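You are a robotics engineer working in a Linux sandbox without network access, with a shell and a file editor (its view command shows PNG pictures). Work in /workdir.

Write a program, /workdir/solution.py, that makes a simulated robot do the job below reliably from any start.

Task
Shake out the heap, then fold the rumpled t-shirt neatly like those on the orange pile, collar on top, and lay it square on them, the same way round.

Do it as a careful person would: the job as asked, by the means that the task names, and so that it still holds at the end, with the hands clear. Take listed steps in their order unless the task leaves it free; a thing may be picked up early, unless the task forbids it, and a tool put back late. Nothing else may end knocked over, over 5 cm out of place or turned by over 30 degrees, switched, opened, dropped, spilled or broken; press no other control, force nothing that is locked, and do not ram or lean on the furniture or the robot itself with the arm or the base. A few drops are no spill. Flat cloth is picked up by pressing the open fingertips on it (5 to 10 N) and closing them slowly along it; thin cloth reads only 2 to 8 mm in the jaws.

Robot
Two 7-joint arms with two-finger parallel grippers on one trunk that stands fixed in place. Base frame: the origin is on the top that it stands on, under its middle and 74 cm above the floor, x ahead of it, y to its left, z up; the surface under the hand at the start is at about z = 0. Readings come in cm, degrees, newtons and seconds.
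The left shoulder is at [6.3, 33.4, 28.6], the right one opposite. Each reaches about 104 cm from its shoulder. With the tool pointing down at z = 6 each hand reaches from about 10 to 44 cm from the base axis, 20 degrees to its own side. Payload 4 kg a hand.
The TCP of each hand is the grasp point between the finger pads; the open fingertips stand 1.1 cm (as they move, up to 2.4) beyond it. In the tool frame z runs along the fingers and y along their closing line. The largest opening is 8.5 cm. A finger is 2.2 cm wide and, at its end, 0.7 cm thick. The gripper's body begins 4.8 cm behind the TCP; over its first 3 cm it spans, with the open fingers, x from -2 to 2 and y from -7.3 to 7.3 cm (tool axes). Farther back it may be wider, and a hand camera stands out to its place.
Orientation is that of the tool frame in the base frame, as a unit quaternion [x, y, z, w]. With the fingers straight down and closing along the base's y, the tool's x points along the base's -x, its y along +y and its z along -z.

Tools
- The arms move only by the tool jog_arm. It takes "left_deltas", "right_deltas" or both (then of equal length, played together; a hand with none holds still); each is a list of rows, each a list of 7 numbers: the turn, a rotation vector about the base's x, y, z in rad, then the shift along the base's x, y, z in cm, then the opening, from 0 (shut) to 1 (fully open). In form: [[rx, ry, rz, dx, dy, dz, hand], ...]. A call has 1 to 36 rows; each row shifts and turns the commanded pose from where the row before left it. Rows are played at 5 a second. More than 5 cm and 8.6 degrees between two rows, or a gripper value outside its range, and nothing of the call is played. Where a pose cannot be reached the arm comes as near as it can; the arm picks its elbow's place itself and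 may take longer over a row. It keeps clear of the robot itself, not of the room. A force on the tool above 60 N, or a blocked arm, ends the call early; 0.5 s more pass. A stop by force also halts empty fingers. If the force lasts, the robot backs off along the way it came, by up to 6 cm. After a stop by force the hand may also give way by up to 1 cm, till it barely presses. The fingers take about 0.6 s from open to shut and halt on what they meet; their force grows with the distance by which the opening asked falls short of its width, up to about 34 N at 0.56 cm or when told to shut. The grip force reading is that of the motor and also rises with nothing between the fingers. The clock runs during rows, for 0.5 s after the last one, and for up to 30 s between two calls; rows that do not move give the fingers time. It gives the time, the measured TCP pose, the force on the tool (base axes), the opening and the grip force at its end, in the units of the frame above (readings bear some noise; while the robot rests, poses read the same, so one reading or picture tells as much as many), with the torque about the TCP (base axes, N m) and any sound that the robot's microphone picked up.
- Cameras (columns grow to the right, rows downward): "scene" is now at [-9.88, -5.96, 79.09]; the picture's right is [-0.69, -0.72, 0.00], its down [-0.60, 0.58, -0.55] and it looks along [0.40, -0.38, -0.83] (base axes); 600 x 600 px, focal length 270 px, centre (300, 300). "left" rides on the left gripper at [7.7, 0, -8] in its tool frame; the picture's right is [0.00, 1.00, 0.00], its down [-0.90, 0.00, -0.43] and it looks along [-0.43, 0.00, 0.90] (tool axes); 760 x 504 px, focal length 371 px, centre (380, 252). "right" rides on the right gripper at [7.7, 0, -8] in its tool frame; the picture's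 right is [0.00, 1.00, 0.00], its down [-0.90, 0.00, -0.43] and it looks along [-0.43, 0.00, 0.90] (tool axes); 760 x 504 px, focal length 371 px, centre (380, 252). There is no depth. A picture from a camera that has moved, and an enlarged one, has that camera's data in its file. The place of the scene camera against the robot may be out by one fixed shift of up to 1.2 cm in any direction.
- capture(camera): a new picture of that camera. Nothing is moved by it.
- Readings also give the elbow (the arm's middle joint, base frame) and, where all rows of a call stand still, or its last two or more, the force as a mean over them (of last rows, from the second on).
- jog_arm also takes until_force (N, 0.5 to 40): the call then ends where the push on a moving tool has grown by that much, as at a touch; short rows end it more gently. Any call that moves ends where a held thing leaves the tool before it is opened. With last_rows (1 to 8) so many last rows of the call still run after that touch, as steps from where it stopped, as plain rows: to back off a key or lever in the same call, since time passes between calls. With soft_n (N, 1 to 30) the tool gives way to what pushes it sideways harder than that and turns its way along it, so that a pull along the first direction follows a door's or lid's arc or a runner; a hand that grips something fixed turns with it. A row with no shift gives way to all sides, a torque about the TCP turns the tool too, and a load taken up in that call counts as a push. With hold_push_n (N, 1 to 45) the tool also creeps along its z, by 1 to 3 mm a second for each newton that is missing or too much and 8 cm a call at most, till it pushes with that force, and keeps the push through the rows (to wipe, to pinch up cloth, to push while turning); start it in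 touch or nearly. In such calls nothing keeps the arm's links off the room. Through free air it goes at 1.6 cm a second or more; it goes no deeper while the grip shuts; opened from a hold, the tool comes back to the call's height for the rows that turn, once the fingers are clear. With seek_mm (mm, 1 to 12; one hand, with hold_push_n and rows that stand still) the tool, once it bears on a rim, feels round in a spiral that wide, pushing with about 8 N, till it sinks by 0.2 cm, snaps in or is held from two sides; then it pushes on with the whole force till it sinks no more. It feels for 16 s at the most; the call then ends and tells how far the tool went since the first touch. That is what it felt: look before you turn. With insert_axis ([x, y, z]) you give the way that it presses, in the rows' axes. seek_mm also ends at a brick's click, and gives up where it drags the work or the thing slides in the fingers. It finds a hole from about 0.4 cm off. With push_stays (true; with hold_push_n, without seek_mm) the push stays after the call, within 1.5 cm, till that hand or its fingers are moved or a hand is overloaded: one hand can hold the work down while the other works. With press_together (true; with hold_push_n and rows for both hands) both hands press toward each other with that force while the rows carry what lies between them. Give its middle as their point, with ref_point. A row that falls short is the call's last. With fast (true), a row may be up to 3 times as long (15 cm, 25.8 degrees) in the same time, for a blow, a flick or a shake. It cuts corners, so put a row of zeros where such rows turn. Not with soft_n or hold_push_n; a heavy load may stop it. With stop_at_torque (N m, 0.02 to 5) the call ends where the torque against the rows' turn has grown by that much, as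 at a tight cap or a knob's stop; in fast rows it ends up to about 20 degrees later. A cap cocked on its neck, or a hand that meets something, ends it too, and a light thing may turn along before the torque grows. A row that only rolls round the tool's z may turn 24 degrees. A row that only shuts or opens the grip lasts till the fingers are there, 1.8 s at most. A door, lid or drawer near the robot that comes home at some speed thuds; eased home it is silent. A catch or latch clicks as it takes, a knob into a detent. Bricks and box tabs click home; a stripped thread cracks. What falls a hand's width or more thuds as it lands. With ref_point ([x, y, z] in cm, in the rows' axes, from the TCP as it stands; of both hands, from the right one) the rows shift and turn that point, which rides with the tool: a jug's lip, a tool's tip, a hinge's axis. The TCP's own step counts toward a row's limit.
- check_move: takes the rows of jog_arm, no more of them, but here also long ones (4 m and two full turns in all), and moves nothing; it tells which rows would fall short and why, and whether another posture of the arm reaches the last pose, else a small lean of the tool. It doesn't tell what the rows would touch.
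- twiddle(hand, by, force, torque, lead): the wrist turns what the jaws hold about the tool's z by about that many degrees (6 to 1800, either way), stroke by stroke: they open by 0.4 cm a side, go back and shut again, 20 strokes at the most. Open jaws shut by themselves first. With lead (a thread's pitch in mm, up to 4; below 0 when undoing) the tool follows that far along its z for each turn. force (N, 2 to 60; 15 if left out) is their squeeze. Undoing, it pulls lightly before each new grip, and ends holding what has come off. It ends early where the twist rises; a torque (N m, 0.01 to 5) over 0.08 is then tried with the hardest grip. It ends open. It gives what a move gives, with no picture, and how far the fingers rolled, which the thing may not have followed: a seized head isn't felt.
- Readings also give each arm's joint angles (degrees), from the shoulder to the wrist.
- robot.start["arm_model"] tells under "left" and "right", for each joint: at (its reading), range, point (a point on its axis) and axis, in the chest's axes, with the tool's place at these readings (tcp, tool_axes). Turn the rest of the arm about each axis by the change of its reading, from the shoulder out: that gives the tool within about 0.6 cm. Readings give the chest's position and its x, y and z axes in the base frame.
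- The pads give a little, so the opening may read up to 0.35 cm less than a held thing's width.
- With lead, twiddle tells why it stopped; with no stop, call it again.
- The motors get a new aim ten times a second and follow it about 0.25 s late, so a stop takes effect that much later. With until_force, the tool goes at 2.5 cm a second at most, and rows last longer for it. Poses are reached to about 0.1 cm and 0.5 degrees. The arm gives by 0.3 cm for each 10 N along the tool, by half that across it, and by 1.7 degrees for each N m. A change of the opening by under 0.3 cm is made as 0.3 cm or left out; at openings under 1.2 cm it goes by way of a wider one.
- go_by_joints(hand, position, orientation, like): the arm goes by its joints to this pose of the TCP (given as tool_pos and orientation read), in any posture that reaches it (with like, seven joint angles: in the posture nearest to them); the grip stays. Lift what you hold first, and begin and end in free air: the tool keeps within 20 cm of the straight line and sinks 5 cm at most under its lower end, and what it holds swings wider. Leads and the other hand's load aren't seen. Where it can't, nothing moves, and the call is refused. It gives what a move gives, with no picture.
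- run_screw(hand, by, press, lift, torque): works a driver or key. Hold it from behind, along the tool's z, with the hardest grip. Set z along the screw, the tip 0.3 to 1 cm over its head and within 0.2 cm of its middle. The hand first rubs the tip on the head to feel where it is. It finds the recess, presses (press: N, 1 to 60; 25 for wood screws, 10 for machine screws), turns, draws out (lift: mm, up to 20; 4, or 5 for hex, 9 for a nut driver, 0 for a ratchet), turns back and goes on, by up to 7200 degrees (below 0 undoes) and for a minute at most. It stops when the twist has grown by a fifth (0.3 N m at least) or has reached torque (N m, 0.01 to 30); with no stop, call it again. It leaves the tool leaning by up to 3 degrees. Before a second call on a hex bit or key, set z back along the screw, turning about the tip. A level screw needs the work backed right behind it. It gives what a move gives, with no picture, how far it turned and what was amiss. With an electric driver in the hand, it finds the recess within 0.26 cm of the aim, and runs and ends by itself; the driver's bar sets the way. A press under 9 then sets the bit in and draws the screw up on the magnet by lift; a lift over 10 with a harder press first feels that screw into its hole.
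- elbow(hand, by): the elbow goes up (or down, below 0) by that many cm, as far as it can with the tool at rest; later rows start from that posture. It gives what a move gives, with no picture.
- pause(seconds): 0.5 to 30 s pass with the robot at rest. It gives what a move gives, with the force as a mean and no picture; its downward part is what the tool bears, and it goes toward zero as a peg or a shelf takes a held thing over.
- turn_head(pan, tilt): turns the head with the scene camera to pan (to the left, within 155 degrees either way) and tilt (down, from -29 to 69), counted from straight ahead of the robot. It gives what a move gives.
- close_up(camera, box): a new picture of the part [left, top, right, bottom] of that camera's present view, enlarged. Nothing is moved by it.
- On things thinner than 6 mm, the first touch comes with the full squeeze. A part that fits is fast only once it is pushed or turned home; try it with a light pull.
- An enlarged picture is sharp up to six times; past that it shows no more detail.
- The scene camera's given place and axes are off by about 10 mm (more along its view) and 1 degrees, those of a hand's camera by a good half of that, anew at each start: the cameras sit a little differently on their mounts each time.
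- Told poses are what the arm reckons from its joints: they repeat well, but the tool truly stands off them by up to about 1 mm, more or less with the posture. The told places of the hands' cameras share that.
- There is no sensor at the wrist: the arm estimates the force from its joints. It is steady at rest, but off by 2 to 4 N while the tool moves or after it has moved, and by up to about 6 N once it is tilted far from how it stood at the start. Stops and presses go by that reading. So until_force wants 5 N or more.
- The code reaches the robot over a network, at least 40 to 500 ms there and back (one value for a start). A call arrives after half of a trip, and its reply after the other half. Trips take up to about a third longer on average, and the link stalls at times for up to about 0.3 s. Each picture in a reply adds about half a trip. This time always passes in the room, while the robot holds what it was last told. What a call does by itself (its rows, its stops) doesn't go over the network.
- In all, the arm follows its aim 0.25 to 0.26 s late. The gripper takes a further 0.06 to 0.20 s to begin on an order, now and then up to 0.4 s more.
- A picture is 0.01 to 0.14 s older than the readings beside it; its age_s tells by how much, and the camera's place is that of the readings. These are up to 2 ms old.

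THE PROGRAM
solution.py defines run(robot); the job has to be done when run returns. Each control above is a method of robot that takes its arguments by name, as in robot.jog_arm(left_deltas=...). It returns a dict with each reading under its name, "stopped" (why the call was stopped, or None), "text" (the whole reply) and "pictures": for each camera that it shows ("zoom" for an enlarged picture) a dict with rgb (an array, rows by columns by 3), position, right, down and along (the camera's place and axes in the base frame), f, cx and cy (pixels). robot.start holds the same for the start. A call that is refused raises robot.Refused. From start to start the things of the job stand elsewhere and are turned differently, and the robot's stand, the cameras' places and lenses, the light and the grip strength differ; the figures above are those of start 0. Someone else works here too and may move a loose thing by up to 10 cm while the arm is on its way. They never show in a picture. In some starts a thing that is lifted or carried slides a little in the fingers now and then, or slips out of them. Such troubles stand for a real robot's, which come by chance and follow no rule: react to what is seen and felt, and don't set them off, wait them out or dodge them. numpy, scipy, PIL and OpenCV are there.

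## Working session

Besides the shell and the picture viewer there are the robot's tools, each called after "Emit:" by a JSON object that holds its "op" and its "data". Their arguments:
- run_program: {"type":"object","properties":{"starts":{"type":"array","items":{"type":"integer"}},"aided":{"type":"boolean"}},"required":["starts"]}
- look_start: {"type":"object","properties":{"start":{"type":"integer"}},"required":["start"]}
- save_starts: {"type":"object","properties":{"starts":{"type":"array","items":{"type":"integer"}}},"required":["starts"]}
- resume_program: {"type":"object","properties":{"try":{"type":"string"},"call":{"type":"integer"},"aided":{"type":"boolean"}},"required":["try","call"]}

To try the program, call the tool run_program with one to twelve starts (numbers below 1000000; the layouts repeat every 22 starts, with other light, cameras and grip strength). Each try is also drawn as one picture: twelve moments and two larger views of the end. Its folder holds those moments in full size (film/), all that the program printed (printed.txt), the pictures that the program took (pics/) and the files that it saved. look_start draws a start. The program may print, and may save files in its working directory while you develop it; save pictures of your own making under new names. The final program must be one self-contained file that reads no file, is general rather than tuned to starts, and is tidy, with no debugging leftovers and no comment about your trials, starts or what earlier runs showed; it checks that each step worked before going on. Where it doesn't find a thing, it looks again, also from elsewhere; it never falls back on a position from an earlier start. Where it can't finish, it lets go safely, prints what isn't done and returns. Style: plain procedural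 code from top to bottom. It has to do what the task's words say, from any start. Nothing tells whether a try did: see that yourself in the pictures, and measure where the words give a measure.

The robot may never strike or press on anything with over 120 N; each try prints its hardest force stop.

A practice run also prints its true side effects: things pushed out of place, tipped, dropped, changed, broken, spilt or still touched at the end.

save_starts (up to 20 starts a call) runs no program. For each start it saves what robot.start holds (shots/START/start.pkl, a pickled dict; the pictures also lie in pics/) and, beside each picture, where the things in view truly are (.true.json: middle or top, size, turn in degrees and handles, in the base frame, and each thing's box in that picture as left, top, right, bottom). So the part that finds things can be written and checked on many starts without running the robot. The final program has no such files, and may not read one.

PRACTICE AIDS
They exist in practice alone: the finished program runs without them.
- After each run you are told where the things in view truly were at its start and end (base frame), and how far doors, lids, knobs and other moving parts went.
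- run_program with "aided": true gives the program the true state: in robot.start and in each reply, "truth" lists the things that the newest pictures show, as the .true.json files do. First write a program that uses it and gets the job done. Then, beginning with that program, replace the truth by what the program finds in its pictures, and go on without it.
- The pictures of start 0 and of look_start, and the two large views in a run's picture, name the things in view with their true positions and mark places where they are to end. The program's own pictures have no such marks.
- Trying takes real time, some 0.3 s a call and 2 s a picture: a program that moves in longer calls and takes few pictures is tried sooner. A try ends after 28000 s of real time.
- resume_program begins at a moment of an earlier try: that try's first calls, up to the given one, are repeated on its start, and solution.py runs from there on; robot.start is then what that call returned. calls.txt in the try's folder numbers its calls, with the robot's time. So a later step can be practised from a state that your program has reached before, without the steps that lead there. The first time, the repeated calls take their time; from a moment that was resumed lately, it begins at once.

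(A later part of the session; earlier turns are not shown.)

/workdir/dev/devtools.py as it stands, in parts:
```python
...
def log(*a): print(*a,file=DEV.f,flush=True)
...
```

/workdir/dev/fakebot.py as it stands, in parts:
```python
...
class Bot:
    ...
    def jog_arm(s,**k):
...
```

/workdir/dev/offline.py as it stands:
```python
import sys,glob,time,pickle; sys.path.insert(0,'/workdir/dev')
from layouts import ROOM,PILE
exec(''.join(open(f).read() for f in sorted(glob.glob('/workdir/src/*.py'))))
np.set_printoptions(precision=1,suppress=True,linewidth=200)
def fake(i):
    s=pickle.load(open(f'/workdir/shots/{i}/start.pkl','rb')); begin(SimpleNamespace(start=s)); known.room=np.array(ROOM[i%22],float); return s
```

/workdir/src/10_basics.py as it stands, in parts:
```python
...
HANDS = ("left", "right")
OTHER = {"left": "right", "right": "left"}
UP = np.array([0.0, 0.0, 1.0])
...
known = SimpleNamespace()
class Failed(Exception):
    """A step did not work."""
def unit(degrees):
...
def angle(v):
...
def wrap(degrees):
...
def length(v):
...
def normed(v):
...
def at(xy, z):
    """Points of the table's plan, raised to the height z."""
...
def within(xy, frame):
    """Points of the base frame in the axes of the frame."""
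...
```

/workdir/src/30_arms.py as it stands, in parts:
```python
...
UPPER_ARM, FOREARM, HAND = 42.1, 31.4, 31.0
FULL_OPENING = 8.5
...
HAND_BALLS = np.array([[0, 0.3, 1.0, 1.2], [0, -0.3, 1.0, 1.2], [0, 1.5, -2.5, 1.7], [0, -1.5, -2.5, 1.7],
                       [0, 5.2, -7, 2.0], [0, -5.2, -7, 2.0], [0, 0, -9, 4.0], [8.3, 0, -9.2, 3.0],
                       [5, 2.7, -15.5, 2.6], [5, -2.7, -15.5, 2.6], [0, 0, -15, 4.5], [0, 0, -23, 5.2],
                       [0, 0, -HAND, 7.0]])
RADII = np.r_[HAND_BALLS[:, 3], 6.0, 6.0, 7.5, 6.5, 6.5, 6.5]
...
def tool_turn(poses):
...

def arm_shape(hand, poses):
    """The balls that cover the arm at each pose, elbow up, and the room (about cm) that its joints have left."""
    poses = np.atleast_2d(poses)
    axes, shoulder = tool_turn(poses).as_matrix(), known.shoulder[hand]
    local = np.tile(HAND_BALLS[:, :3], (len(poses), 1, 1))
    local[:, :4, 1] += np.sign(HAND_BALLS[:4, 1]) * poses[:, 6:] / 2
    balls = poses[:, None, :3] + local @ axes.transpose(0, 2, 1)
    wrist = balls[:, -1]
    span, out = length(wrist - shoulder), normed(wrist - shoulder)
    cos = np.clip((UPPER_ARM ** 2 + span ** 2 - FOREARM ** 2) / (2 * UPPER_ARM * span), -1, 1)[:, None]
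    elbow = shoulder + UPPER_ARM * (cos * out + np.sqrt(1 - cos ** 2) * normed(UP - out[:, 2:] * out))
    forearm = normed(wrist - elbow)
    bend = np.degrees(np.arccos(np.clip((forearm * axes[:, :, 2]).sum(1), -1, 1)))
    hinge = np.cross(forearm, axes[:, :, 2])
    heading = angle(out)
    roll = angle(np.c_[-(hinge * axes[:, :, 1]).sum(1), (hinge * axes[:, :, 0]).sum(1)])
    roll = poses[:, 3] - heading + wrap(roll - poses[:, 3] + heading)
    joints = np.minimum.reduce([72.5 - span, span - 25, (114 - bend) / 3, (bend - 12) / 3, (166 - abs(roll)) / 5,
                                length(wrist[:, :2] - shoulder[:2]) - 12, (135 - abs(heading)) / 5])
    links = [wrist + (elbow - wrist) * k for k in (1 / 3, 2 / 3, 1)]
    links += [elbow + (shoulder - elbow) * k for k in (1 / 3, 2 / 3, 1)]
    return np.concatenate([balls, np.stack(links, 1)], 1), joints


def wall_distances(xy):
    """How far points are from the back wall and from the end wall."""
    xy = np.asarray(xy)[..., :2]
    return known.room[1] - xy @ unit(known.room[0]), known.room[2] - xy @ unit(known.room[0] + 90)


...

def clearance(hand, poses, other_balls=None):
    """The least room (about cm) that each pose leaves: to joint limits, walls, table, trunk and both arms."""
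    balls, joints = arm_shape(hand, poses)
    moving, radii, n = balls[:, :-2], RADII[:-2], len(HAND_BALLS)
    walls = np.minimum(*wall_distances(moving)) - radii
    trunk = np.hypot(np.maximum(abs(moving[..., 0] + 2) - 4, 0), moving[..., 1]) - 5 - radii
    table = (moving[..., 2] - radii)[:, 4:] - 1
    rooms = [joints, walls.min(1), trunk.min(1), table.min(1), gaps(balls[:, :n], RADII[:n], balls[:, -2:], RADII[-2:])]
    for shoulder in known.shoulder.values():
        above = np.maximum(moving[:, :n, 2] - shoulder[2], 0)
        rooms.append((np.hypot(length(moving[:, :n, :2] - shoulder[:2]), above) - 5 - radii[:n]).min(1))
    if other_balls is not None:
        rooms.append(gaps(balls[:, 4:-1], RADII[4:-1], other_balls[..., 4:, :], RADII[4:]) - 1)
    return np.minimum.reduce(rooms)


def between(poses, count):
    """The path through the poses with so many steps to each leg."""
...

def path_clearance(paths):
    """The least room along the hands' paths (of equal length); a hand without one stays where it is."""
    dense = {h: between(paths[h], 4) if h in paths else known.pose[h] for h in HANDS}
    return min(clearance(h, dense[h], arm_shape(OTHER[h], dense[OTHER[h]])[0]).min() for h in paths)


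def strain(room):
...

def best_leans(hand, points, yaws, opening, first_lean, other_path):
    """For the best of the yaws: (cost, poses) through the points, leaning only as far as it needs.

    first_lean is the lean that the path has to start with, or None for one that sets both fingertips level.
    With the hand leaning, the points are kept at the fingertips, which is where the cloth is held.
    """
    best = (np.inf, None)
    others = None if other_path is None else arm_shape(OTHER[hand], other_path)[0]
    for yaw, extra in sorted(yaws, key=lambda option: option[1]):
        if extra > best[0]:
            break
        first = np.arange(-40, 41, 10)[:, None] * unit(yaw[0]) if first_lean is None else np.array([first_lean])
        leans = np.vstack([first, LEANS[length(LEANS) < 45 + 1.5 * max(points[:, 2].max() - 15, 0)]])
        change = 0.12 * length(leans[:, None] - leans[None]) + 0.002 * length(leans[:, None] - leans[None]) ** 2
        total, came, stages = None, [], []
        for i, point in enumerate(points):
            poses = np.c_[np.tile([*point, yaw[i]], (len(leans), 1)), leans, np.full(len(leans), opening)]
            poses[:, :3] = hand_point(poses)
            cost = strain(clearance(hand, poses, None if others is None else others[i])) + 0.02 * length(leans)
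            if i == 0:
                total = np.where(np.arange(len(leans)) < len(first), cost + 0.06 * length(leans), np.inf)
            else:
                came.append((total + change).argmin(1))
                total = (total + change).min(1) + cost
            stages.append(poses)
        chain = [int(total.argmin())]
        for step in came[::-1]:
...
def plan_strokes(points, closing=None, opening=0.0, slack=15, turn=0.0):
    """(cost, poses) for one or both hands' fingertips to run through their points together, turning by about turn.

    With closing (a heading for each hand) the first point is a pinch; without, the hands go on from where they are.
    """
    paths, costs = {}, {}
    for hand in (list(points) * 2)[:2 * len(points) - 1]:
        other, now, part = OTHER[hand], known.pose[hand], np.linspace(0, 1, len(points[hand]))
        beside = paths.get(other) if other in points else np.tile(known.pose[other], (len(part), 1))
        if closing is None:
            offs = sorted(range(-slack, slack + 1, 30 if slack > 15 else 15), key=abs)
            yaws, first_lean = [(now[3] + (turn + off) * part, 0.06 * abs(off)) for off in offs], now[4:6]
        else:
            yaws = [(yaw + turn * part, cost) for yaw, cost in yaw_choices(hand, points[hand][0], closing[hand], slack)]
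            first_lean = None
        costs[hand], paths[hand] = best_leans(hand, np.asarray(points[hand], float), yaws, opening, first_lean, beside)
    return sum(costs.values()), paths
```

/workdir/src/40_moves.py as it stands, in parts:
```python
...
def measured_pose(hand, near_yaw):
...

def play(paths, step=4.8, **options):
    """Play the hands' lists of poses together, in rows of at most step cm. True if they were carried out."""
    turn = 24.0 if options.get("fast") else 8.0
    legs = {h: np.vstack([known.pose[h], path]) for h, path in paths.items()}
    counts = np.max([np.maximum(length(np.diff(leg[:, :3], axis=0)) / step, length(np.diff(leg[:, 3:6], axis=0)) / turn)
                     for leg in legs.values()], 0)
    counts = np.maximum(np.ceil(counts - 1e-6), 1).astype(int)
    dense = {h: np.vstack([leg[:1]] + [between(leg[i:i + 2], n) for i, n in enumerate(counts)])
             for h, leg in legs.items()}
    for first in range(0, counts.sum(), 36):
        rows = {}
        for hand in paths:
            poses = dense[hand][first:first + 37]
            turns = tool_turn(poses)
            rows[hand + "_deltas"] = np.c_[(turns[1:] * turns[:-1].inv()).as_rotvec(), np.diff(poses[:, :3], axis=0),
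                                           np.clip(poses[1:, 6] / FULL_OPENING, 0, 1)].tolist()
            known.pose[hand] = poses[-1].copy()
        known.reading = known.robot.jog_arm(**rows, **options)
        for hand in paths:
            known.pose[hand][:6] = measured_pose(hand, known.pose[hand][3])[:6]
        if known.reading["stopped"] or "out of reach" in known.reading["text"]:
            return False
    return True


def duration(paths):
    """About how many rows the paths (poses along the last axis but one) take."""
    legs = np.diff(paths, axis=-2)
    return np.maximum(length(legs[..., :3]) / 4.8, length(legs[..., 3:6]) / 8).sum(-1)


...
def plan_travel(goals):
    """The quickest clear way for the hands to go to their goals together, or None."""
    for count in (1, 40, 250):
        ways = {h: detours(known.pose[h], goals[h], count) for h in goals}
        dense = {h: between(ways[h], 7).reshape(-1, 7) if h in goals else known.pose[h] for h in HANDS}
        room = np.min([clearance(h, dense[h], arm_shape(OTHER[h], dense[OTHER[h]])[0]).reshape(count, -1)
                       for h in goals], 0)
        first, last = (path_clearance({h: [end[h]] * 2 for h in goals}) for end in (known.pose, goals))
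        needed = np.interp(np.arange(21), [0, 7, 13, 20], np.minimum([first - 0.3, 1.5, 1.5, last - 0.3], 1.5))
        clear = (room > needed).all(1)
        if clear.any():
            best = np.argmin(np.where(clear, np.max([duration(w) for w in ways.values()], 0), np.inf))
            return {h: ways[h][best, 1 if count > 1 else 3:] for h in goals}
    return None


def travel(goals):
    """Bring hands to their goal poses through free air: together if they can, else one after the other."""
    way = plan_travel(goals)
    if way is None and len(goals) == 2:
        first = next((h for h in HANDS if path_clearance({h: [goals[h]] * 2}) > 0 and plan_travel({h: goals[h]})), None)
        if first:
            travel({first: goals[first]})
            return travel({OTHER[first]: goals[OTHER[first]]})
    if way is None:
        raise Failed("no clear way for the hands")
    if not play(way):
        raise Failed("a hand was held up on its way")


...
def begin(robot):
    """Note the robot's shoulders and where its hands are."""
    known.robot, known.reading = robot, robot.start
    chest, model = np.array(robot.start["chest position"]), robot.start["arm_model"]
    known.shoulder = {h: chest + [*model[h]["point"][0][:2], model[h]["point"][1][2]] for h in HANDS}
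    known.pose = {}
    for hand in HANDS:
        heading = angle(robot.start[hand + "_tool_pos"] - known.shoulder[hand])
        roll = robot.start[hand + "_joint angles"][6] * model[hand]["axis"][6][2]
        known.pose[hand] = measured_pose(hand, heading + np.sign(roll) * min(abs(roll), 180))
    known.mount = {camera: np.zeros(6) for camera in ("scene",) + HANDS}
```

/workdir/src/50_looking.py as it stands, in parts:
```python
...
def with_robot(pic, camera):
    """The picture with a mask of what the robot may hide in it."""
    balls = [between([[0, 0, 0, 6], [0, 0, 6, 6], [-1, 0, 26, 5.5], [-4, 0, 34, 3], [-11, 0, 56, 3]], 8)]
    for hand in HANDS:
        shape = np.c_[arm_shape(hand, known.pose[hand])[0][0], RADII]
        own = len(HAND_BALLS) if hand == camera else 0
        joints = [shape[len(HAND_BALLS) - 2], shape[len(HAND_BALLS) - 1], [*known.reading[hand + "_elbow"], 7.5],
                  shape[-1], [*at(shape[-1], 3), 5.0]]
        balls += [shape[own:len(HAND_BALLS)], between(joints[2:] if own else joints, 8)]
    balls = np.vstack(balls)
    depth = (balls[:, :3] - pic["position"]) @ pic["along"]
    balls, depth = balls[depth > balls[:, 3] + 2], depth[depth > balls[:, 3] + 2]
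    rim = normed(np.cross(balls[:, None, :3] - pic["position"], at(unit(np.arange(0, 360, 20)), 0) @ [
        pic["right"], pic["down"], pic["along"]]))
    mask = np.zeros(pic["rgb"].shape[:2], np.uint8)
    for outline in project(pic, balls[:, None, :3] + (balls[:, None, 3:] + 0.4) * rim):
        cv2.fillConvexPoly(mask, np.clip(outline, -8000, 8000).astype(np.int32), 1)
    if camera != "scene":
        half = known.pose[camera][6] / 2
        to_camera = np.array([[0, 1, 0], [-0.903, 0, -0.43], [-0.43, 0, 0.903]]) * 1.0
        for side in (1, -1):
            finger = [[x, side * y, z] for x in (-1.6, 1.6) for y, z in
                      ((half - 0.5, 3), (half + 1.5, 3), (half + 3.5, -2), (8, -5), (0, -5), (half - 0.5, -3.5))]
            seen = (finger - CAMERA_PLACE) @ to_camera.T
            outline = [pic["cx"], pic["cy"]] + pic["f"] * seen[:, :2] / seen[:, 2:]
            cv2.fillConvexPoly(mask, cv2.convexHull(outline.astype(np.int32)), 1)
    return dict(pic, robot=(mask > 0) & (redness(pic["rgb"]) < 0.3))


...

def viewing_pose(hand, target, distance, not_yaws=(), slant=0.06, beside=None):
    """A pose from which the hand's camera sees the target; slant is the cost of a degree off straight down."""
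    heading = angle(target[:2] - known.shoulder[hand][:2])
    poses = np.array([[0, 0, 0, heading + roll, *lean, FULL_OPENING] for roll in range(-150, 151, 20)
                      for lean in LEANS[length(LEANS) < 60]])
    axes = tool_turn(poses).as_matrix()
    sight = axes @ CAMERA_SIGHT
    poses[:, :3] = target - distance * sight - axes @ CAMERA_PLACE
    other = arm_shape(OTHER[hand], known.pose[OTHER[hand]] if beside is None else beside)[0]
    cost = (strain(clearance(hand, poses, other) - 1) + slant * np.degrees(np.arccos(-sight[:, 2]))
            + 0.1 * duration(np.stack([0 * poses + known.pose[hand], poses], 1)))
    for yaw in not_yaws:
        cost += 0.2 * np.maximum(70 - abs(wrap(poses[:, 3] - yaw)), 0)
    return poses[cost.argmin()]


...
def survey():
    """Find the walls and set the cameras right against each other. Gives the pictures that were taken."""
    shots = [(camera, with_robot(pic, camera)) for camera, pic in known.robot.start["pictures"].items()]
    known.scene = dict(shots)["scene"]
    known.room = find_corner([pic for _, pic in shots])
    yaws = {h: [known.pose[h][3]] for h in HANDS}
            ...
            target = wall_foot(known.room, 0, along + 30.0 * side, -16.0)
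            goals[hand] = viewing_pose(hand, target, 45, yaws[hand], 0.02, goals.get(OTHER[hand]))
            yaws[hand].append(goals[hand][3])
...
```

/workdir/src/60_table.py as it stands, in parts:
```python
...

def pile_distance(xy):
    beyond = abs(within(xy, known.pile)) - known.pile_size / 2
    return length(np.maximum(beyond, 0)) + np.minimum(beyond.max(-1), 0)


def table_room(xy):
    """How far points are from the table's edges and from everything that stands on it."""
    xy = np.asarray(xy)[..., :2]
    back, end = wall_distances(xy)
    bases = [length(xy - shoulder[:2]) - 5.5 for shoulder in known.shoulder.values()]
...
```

View /workdir/view/a.png

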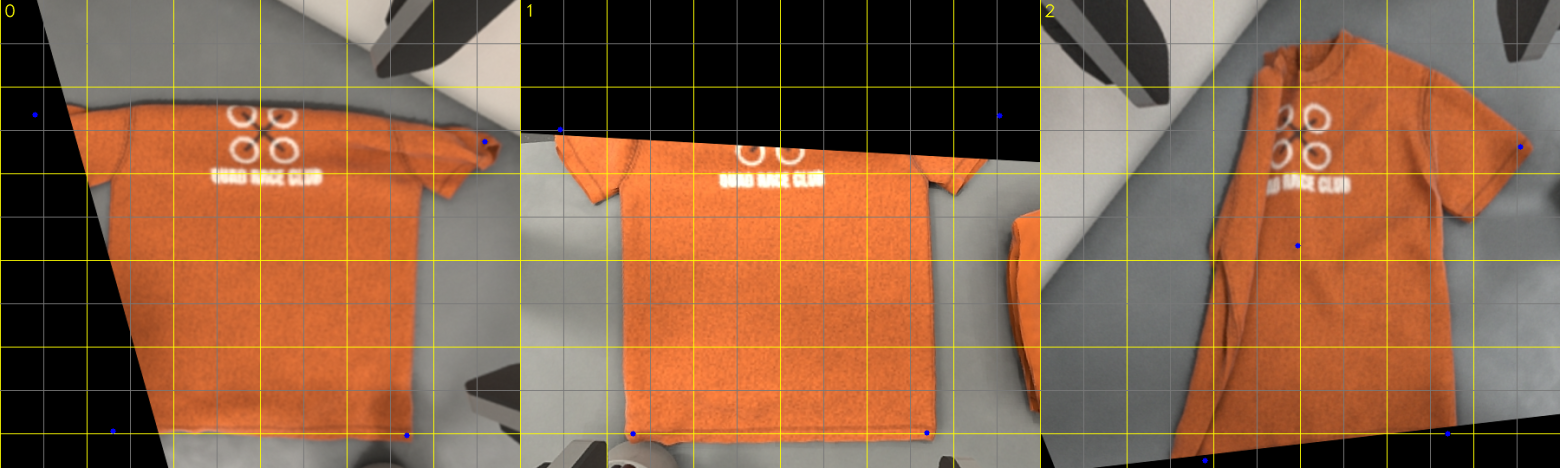

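```bash
cd /workdir; python3 - <<'E'
s=open('src/30_arms.py').read()
old=s[s.index("def arm_shape"):s.index("def wall_distances")]
new='''def chain(hand, joints):
    """For rows of joint angles: a point on each joint's axis, the axes, and the tool's place and turn."""
    model, joints = known.model[hand], np.atleast_2d(joints)
    turn, shift, points, axes = np.eye(3)[None], known.chest[None], [], []
    for point, axis, change in zip(model["point"], model["axis"], np.radians(joints - model["at"]).T):
        step = Rotation.from_rotvec(change[:, None] * normed(axis)).as_matrix()
        place = turn @ point + shift
        turn = turn @ step
        shift = place - turn @ point
        points.append(turn @ point + shift)
        axes.append(turn @ axis)
    return np.stack(points, 1), np.stack(axes, 1), turn @ model["tcp"] + shift, turn @ model["tool_axes"].T


def stepped(hand, joints, pose, free=1.0):
    """The joint angles after the smallest move of the free joints toward the pose, which is how the arm moves."""
    points, axes, tcp, turn = chain(hand, joints)
    slopes = np.concatenate([np.cross(axes, tcp[:, None] - points), 30 * axes], 2).transpose(0, 2, 1) * free
    error = np.c_[pose[:3] - tcp, 30 * (tool_turn(pose) * Rotation.from_matrix(turn).inv()).as_rotvec()]
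    step = np.degrees(np.linalg.pinv(slopes, 1e-3) @ error[..., None])[..., 0]
    return joints + step / np.maximum(abs(step).max(1, keepdims=True) / 25, 1)


def postures(hand, pose):
    """Joint angles that reach the pose with the elbow straight up, and swung a little to either side."""
    heading = angle(arm_shape(hand, pose)[0][0, len(HAND_BALLS) - 1] - known.shoulder[hand])
    ways = np.sign(known.model[hand]["axis"][:, 2])
    joints = np.array([[heading * ways[0], 25, twist, 85, 0, 75, (pose[3] - heading) * ways[6]]
                       for twist in (0, -20, 20, -40, 40)])
    for _ in range(14):
        joints = stepped(hand, joints, pose, np.arange(7) != 2)
    return joints[length(chain(hand, joints)[2] - pose[:3]) < 0.5]


def arm_shape(hand, poses, joints=None):
    """The balls that cover the arm at each pose, and the room (about cm) that its joints have left.

    Without joint angles, the elbow is taken to point straight up.
    """
    poses = np.atleast_2d(poses)
    axes, shoulder = tool_turn(poses).as_matrix(), known.shoulder[hand]
    local = np.tile(HAND_BALLS[:, :3], (len(poses), 1, 1))
    local[:, :4, 1] += np.sign(HAND_BALLS[:4, 1]) * poses[:, 6:] / 2
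    balls = poses[:, None, :3] + local @ axes.transpose(0, 2, 1)
    wrist = balls[:, -1]
    if joints is None:
        span, out = length(wrist - shoulder), normed(wrist - shoulder)
        cos = np.clip((UPPER_ARM ** 2 + span ** 2 - FOREARM ** 2) / (2 * UPPER_ARM * span), -1, 1)[:, None]
        elbow = shoulder + UPPER_ARM * (cos * out + np.sqrt(1 - cos ** 2) * normed(UP - out[:, 2:] * out))
        forearm, heading = normed(wrist - elbow), angle(out)
        bend = np.degrees(np.arccos(np.clip((forearm * axes[:, :, 2]).sum(1), -1, 1)))
        hinge = np.cross(forearm, axes[:, :, 2])
        roll = angle(np.c_[-(hinge * axes[:, :, 1]).sum(1), (hinge * axes[:, :, 0]).sum(1)])
        roll = poses[:, 3] - heading + wrap(roll - poses[:, 3] + heading)
        forward = ((elbow - shoulder)[:, :2] * unit(heading)).sum(1)
        room = np.minimum.reduce([72.5 - span, span - 25, (114 - bend) / 3, (bend - 12) / 3, (166 - abs(roll)) / 5,
                                  length(wrist[:, :2] - shoulder[:2]) - 12, (135 - abs(heading)) / 5,
                                  (forward + 22) / 6])
    else:
        elbow, (low, high) = chain(hand, joints)[0][:, 3], known.model[hand]["range"].T
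        room = np.atleast_2d(np.minimum(joints - low, high - joints)).min(1) / 3
    links = [wrist + (elbow - wrist) * k for k in (1 / 3, 2 / 3, 1)]
    links += [elbow + (shoulder - elbow) * k for k in (1 / 3, 2 / 3, 1)]
    return np.concatenate([balls, np.stack(links, 1)], 1), room


def present_shape(hand):
    return arm_shape(hand, known.pose[hand], np.array(known.reading[hand + "_joint angles"]))[0]


'''
s=s.replace(old,new)
s=s.replace('''def clearance(hand, poses, other_balls=None):
    """The least room (about cm) that each pose leaves: to joint limits, walls, table, trunk and both arms."""
    balls, joints = arm_shape(hand, poses)
''','''def pile_distance(xy):
    beyond = abs(within(xy, known.pile)) - known.pile_size / 2
    return length(np.maximum(beyond, 0)) + np.minimum(beyond.max(-1), 0)


def clearance(hand, poses, other_balls=None, joints=None):
    """The least room (about cm) that each pose leaves: to joint limits, walls, table, pile, trunk and both arms."""
    balls, joints = arm_shape(hand, poses, joints)
''')
s=s.replace('''    if other_balls is not None:
''','''    if known.pile is not None:
        pile = np.maximum(pile_distance(moving[:, 2:n]), moving[:, 2:n, 2] - known.pile_top) - radii[2:n]
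        rooms.append(pile.min(1) + 1.5)
    if other_balls is not None:
''')
s=s.replace('''    dense = {h: between(paths[h], 4) if h in paths else known.pose[h] for h in HANDS}
    return min(clearance(h, dense[h], arm_shape(OTHER[h], dense[OTHER[h]])[0]).min() for h in paths)
''','''    dense = {h: between(paths[h], 4) for h in paths}
    return min(clearance(h, dense[h], other_shape(h, dense)).min() for h in paths)
''')
s=s.replace('''def path_clearance(paths):''','''def other_shape(hand, paths):
    """The balls of the other arm: along its path if it has one, else where it is."""
    return arm_shape(OTHER[hand], paths[OTHER[hand]])[0] if OTHER[hand] in paths else present_shape(OTHER[hand])


def path_clearance(paths):''')
s=s.replace('''    others = None if other_path is None else arm_shape(OTHER[hand], other_path)[0]
''','')
s=s.replace("def best_leans(hand, points, yaws, opening, first_lean, other_path):","def best_leans(hand, points, yaws, opening, first_lean, others):")
s=s.replace("None if others is None else others[i])","None if others is None else others[i % len(others)])")
s=s.replace("        beside = paths.get(other) if other in points else np.tile(known.pose[other], (len(part), 1))\n","        beside = None if other in points and other not in paths else other_shape(hand, paths)\n")
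open('src/30_arms.py','w').write(s)

s=open('src/60_table.py').read()
s=s.replace('''def pile_distance(xy):
    beyond = abs(within(xy, known.pile)) - known.pile_size / 2
    return length(np.maximum(beyond, 0)) + np.minimum(beyond.max(-1), 0)


''','')
open('src/60_table.py','w').write(s)

s=open('src/40_moves.py').read()
old=s[s.index("def play("):s.index("def duration")]
new='''def rows_through(paths, step=4.8, turn=8.0):
    """The hands' paths from where they are, cut into equal numbers of poses a row apart."""
    legs = {h: np.vstack([known.pose[h], path]) for h, path in paths.items()}
    counts = np.max([np.maximum(length(np.diff(leg[:, :3], axis=0)) / step, length(np.diff(leg[:, 3:6], axis=0)) / turn)
                     for leg in legs.values()], 0)
    counts = np.maximum(np.ceil(counts - 1e-6), 1).astype(int)
    return {h: np.vstack([leg[:1]] + [between(leg[i:i + 2], n) for i, n in enumerate(counts)])
            for h, leg in legs.items()}


def foreseen(hand, starts, poses):
    """The joint angles at each of the poses (first axis) for each start, as the elbow drifts on the way."""
    joints = [np.atleast_2d(starts)]
    for pose in between(poses, 2):
        joints.append(stepped(hand, joints[-1], pose))
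    return np.array(joints[::2])


def foreseen_room(hand, starts, rows):
    """The room that the arm will have at each row, for each of its starting postures."""
    other, joints = OTHER[hand], foreseen(hand, starts, rows[hand])
    beside = present_shape(other)
    if other in rows:
        beside = arm_shape(other, rows[other], foreseen(other, known.reading[other + "_joint angles"], rows[other])[:, 0])[0]
    return np.array([clearance(hand, rows[hand], beside, joints[:, k]) for k in range(joints.shape[1])]), joints


def ready_elbows(paths):
    """In free air: give each arm the posture from which its elbow will keep clearest along the paths."""
    rows = rows_through(paths)
    for hand in paths:
        pose, now = known.pose[hand], np.array(known.reading[hand + "_joint angles"])
        starts = np.vstack([now, postures(hand, pose)])
        room, joints = foreseen_room(hand, starts, rows)
        cost = strain(room).max(1) + 0.05 * np.maximum(abs(joints[[0, -1], :, 2]) - 45, 0).sum(0)
        best = np.argmin(cost + (1.5 + 0.01 * abs(starts[:, 2])) * (np.arange(len(starts)) > 0))
        if best:
            log('   reset',hand,now,'->',starts[best],room.min(1),cost)
            try:
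                known.reading = known.robot.go_by_joints(hand=hand, position=pose[:3].tolist(), like=starts[best].tolist(),
                                                         orientation=tool_turn(pose).as_quat()[0].tolist())
            except known.robot.Refused as e:
                log('   refused',e)
                continue
            pose[:6] = measured_pose(hand, pose[3])[:6]


def safe_rows(rows):
    """How many rows can be played before an arm comes too near something. Elbows are raised where that helps."""
    count = len(next(iter(rows.values()))) - 1
    for hand in rows:
        for last_try in (False, True):
            room = foreseen_room(hand, known.reading[hand + "_joint angles"], rows)[0][0]
            tight = np.flatnonzero(room < min(0.3, room[0] - 0.3))
            if not len(tight) or tight[0] > 4 or last_try:
                break
            log('   raise',hand,room)
            known.reading = known.robot.elbow(hand=hand, by=15)
        count = min([count, *np.maximum(tight - 3, np.minimum(tight - 1, 1))])
    if count < 1:
        raise Failed("an arm would come too near something")
    return int(count)


def play(paths, step=4.8, **options):
    """Play the hands' lists of poses together, in rows of at most step cm. True if they were carried out."""
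    rows = rows_through(paths, step, 24.0 if options.get("fast") else 8.0)
    while len(next(iter(rows.values()))) > 1:
        count, deltas = safe_rows({h: poses[:37] for h, poses in rows.items()}), {}
        for hand, poses in rows.items():
            turns = tool_turn(poses[:count + 1])
            deltas[hand + "_deltas"] = np.c_[(turns[1:] * turns[:-1].inv()).as_rotvec(),
                                             np.diff(poses[:count + 1, :3], axis=0),
                                             np.clip(poses[1:count + 1, 6] / FULL_OPENING, 0, 1)].tolist()
            rows[hand], known.pose[hand] = poses[count:], poses[count].copy()
        known.reading = known.robot.jog_arm(**deltas, **options)
        for hand in paths:
            known.pose[hand][:6] = measured_pose(hand, known.pose[hand][3])[:6]
        if known.reading["stopped"] or "out of reach" in known.reading["text"]:
            return False
    return True


'''
s=s.replace(old,new)
s=s.replace('''        dense = {h: between(ways[h], 7).reshape(-1, 7) if h in goals else known.pose[h] for h in HANDS}
        room = np.min([clearance(h, dense[h], arm_shape(OTHER[h], dense[OTHER[h]])[0]).reshape(count, -1)
                       for h in goals], 0)
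''','''        dense = {h: between(ways[h], 7).reshape(-1, 7) for h in goals}
        room = np.min([clearance(h, dense[h], other_shape(h, dense)).reshape(count, -1) for h in goals], 0)
''')
s=s.replace('''        raise Failed("no clear way for the hands")
''','''        raise Failed("no clear way for the hands")
    ready_elbows(way)
''')
s=s.replace('''    chest, model = np.array(robot.start["chest position"]), robot.start["arm_model"]
    known.shoulder = {h: chest + [*model[h]["point"][0][:2], model[h]["point"][1][2]] for h in HANDS}
    known.pose = {}
''','''    known.chest = np.array(robot.start["chest position"])
    known.model = model = {h: {k: np.array(v) for k, v in robot.start["arm_model"][h].items()} for h in HANDS}
    known.shoulder = {h: known.chest + [*model[h]["point"][0][:2], model[h]["point"][1][2]] for h in HANDS}
    known.pose, known.pile = {}, None
''')
open('src/40_moves.py','w').write(s)

s=open('src/50_looking.py').read()
old=s[s.index("        shape = np.c_[arm_shape(hand, known.pose[hand])[0][0], RADII]"):s.index("    balls = np.vstack(balls)")]
new='''        shape = np.c_[present_shape(hand)[0], RADII]
        own = len(HAND_BALLS) if hand == camera else 0
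        links = np.vstack([shape[[-8, -7, -4, -1]], [*at(shape[-1], 3), 5.0]])
        balls += [shape[own:len(HAND_BALLS)], between(links[2:] if own else links, 8)]
'''
s=s.replace(old,new)
s=s.replace("    other = arm_shape(OTHER[hand], known.pose[OTHER[hand]] if beside is None else beside)[0]\n","    other = other_shape(hand, goals)\n")
s=s.replace("def viewing_pose(hand, target, distance, not_yaws=(), slant=0.06, beside=None):","def viewing_pose(hand, target, distance, goals, not_yaws=(), slant=0.06):")
s=s.replace("viewing_pose(hand, target, 45, yaws[hand], 0.02, goals.get(OTHER[hand]))","viewing_pose(hand, target, 45, goals, yaws[hand], 0.02)")
open('src/50_looking.py','w').write(s)
E
cat > dev/t_post.py <<'E'
exec(open('/workdir/dev/offline.py').read())
for i in (0,20,13):
    s=fake(i)
    for h in HANDS:
        t=time.time(); p=postures(h,known.pose[h]); print(i,h,s[h+'_joint angles'],round(time.time()-t,3)); print(p); print(length(chain(h,p)[0][:,3]-arm_shape(h,known.pose[h])[0][0,-4]), length(present_shape(h)[0,-4]-s[h+'_elbow']))
E
python3 dev/t_post.py
```

```text
0 left [38.2, 39.5, -21.8, 40.6, 13.8, 101.5, 127.3] 0.012
[[ 45.9  37.9   0.   41.2  -0.2 100.8 134. ]
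 [ 38.9  39.3 -20.   40.6  12.6 101.4 127.8]
 [ 53.2  38.1  20.   41.8 -12.6 101.4 140.1]
 [ 32.9  42.1 -40.   40.2  26.2 103.4 121.7]
 [ 60.1  39.9  40.   42.3 -25.3 103.5 146.2]]
[0.6 3.9 2.7 7.3 6.1] 0.049787726501369575
0 right [-12.9, 16.9, 27.0, 87.5, -7.8, 77.5, -139.4] 0.01
[[ -32.8   16.3    0.    86.9   -0.    76.8 -147.3]
 [ -47.3   17.6  -20.    86.3    6.1   77.1 -153.3]
 [ -18.    16.4   20.    87.4   -5.7   77.1 -141.6]
 [ -60.7   20.8  -40.    85.9   13.5   78.2 -160.3]
 [  -3.9   18.3   40.    87.9  -11.9   78.1 -135.2]]
[0.6 3.7 2.5 7.5 6. ] 0.0739763348970527
20 left [111.0, -27.9, 87.5, 99.6, 28.1, 82.6, 152.2] 0.01
[[ -4.    6.7  -0.   98.   -0.   75.1 184. ]
 [-21.5   7.7 -20.   97.5   2.7  75.2 180.9]
 [ 13.6   6.5  20.   98.6  -2.3  75.2 186.9]
 [-38.    9.8 -40.   97.    6.5  75.5 176.8]
 [ 30.9   7.1  40.   99.1  -4.8  75.4 190.1]]
[0.6 2.2 1.  4.4 2.7] 0.03506783564103966
20 right [33.3, 15.1, -10.4, 86.1, 2.7, 79.0, 136.2] 0.01
[[ 41.1  14.6  -0.   86.4  -0.1  78.9 139. ]
 [ 26.2  15.9 -20.   85.8   5.4  79.2 133.6]
 [ 56.2  14.7  20.   86.9  -5.2  79.2 144.3]
 [ 12.5  18.9 -40.   85.3  12.1  80.1 127. ]
 [ 70.7  16.4  40.   87.4 -10.7  80.  150.2]]
[0.6 3.5 2.3 7.  5.5] 0.0645156408224632
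13 left [26.8, 23.3, 46.8, 90.4, -17.5, 73.9, -157.4] 0.016
[[  -5.2   19.6    0.    89.1   -0.    71.3 -174.7]
 [ -19.3   21.1  -20.    88.5    7.4   71.7 -181.7]
 [   9.1   19.9   20.    89.6   -7.    71.7 -167.8]
 [ -32.2   24.6  -40.    88.1   16.2   73.3 -189.8]
 [  22.6   22.1   40.    90.1  -14.6   73.1 -160.3]]
[0.6 4.2 3.  8.6 7. ] 0.11737773258576513
13 right [21.2, 27.1, -21.3, 80.2, 9.8, 74.5, 137.1] 0.015
[[ 34.5  25.3   0.   80.8  -0.1  73.8 145.5]
 [ 21.9  26.9 -20.   80.3   9.1  74.4 137.6]
 [ 47.4  25.7  20.   81.4  -9.   74.4 153.2]
 [ 10.5  30.7 -40.   79.8  19.6  76.5 128.9]
 [ 59.4  28.2  40.   81.9 -18.4  76.4 161.5]]
[0.6 4.7 3.5 9.5 8. ] 0.06865854270221938
```

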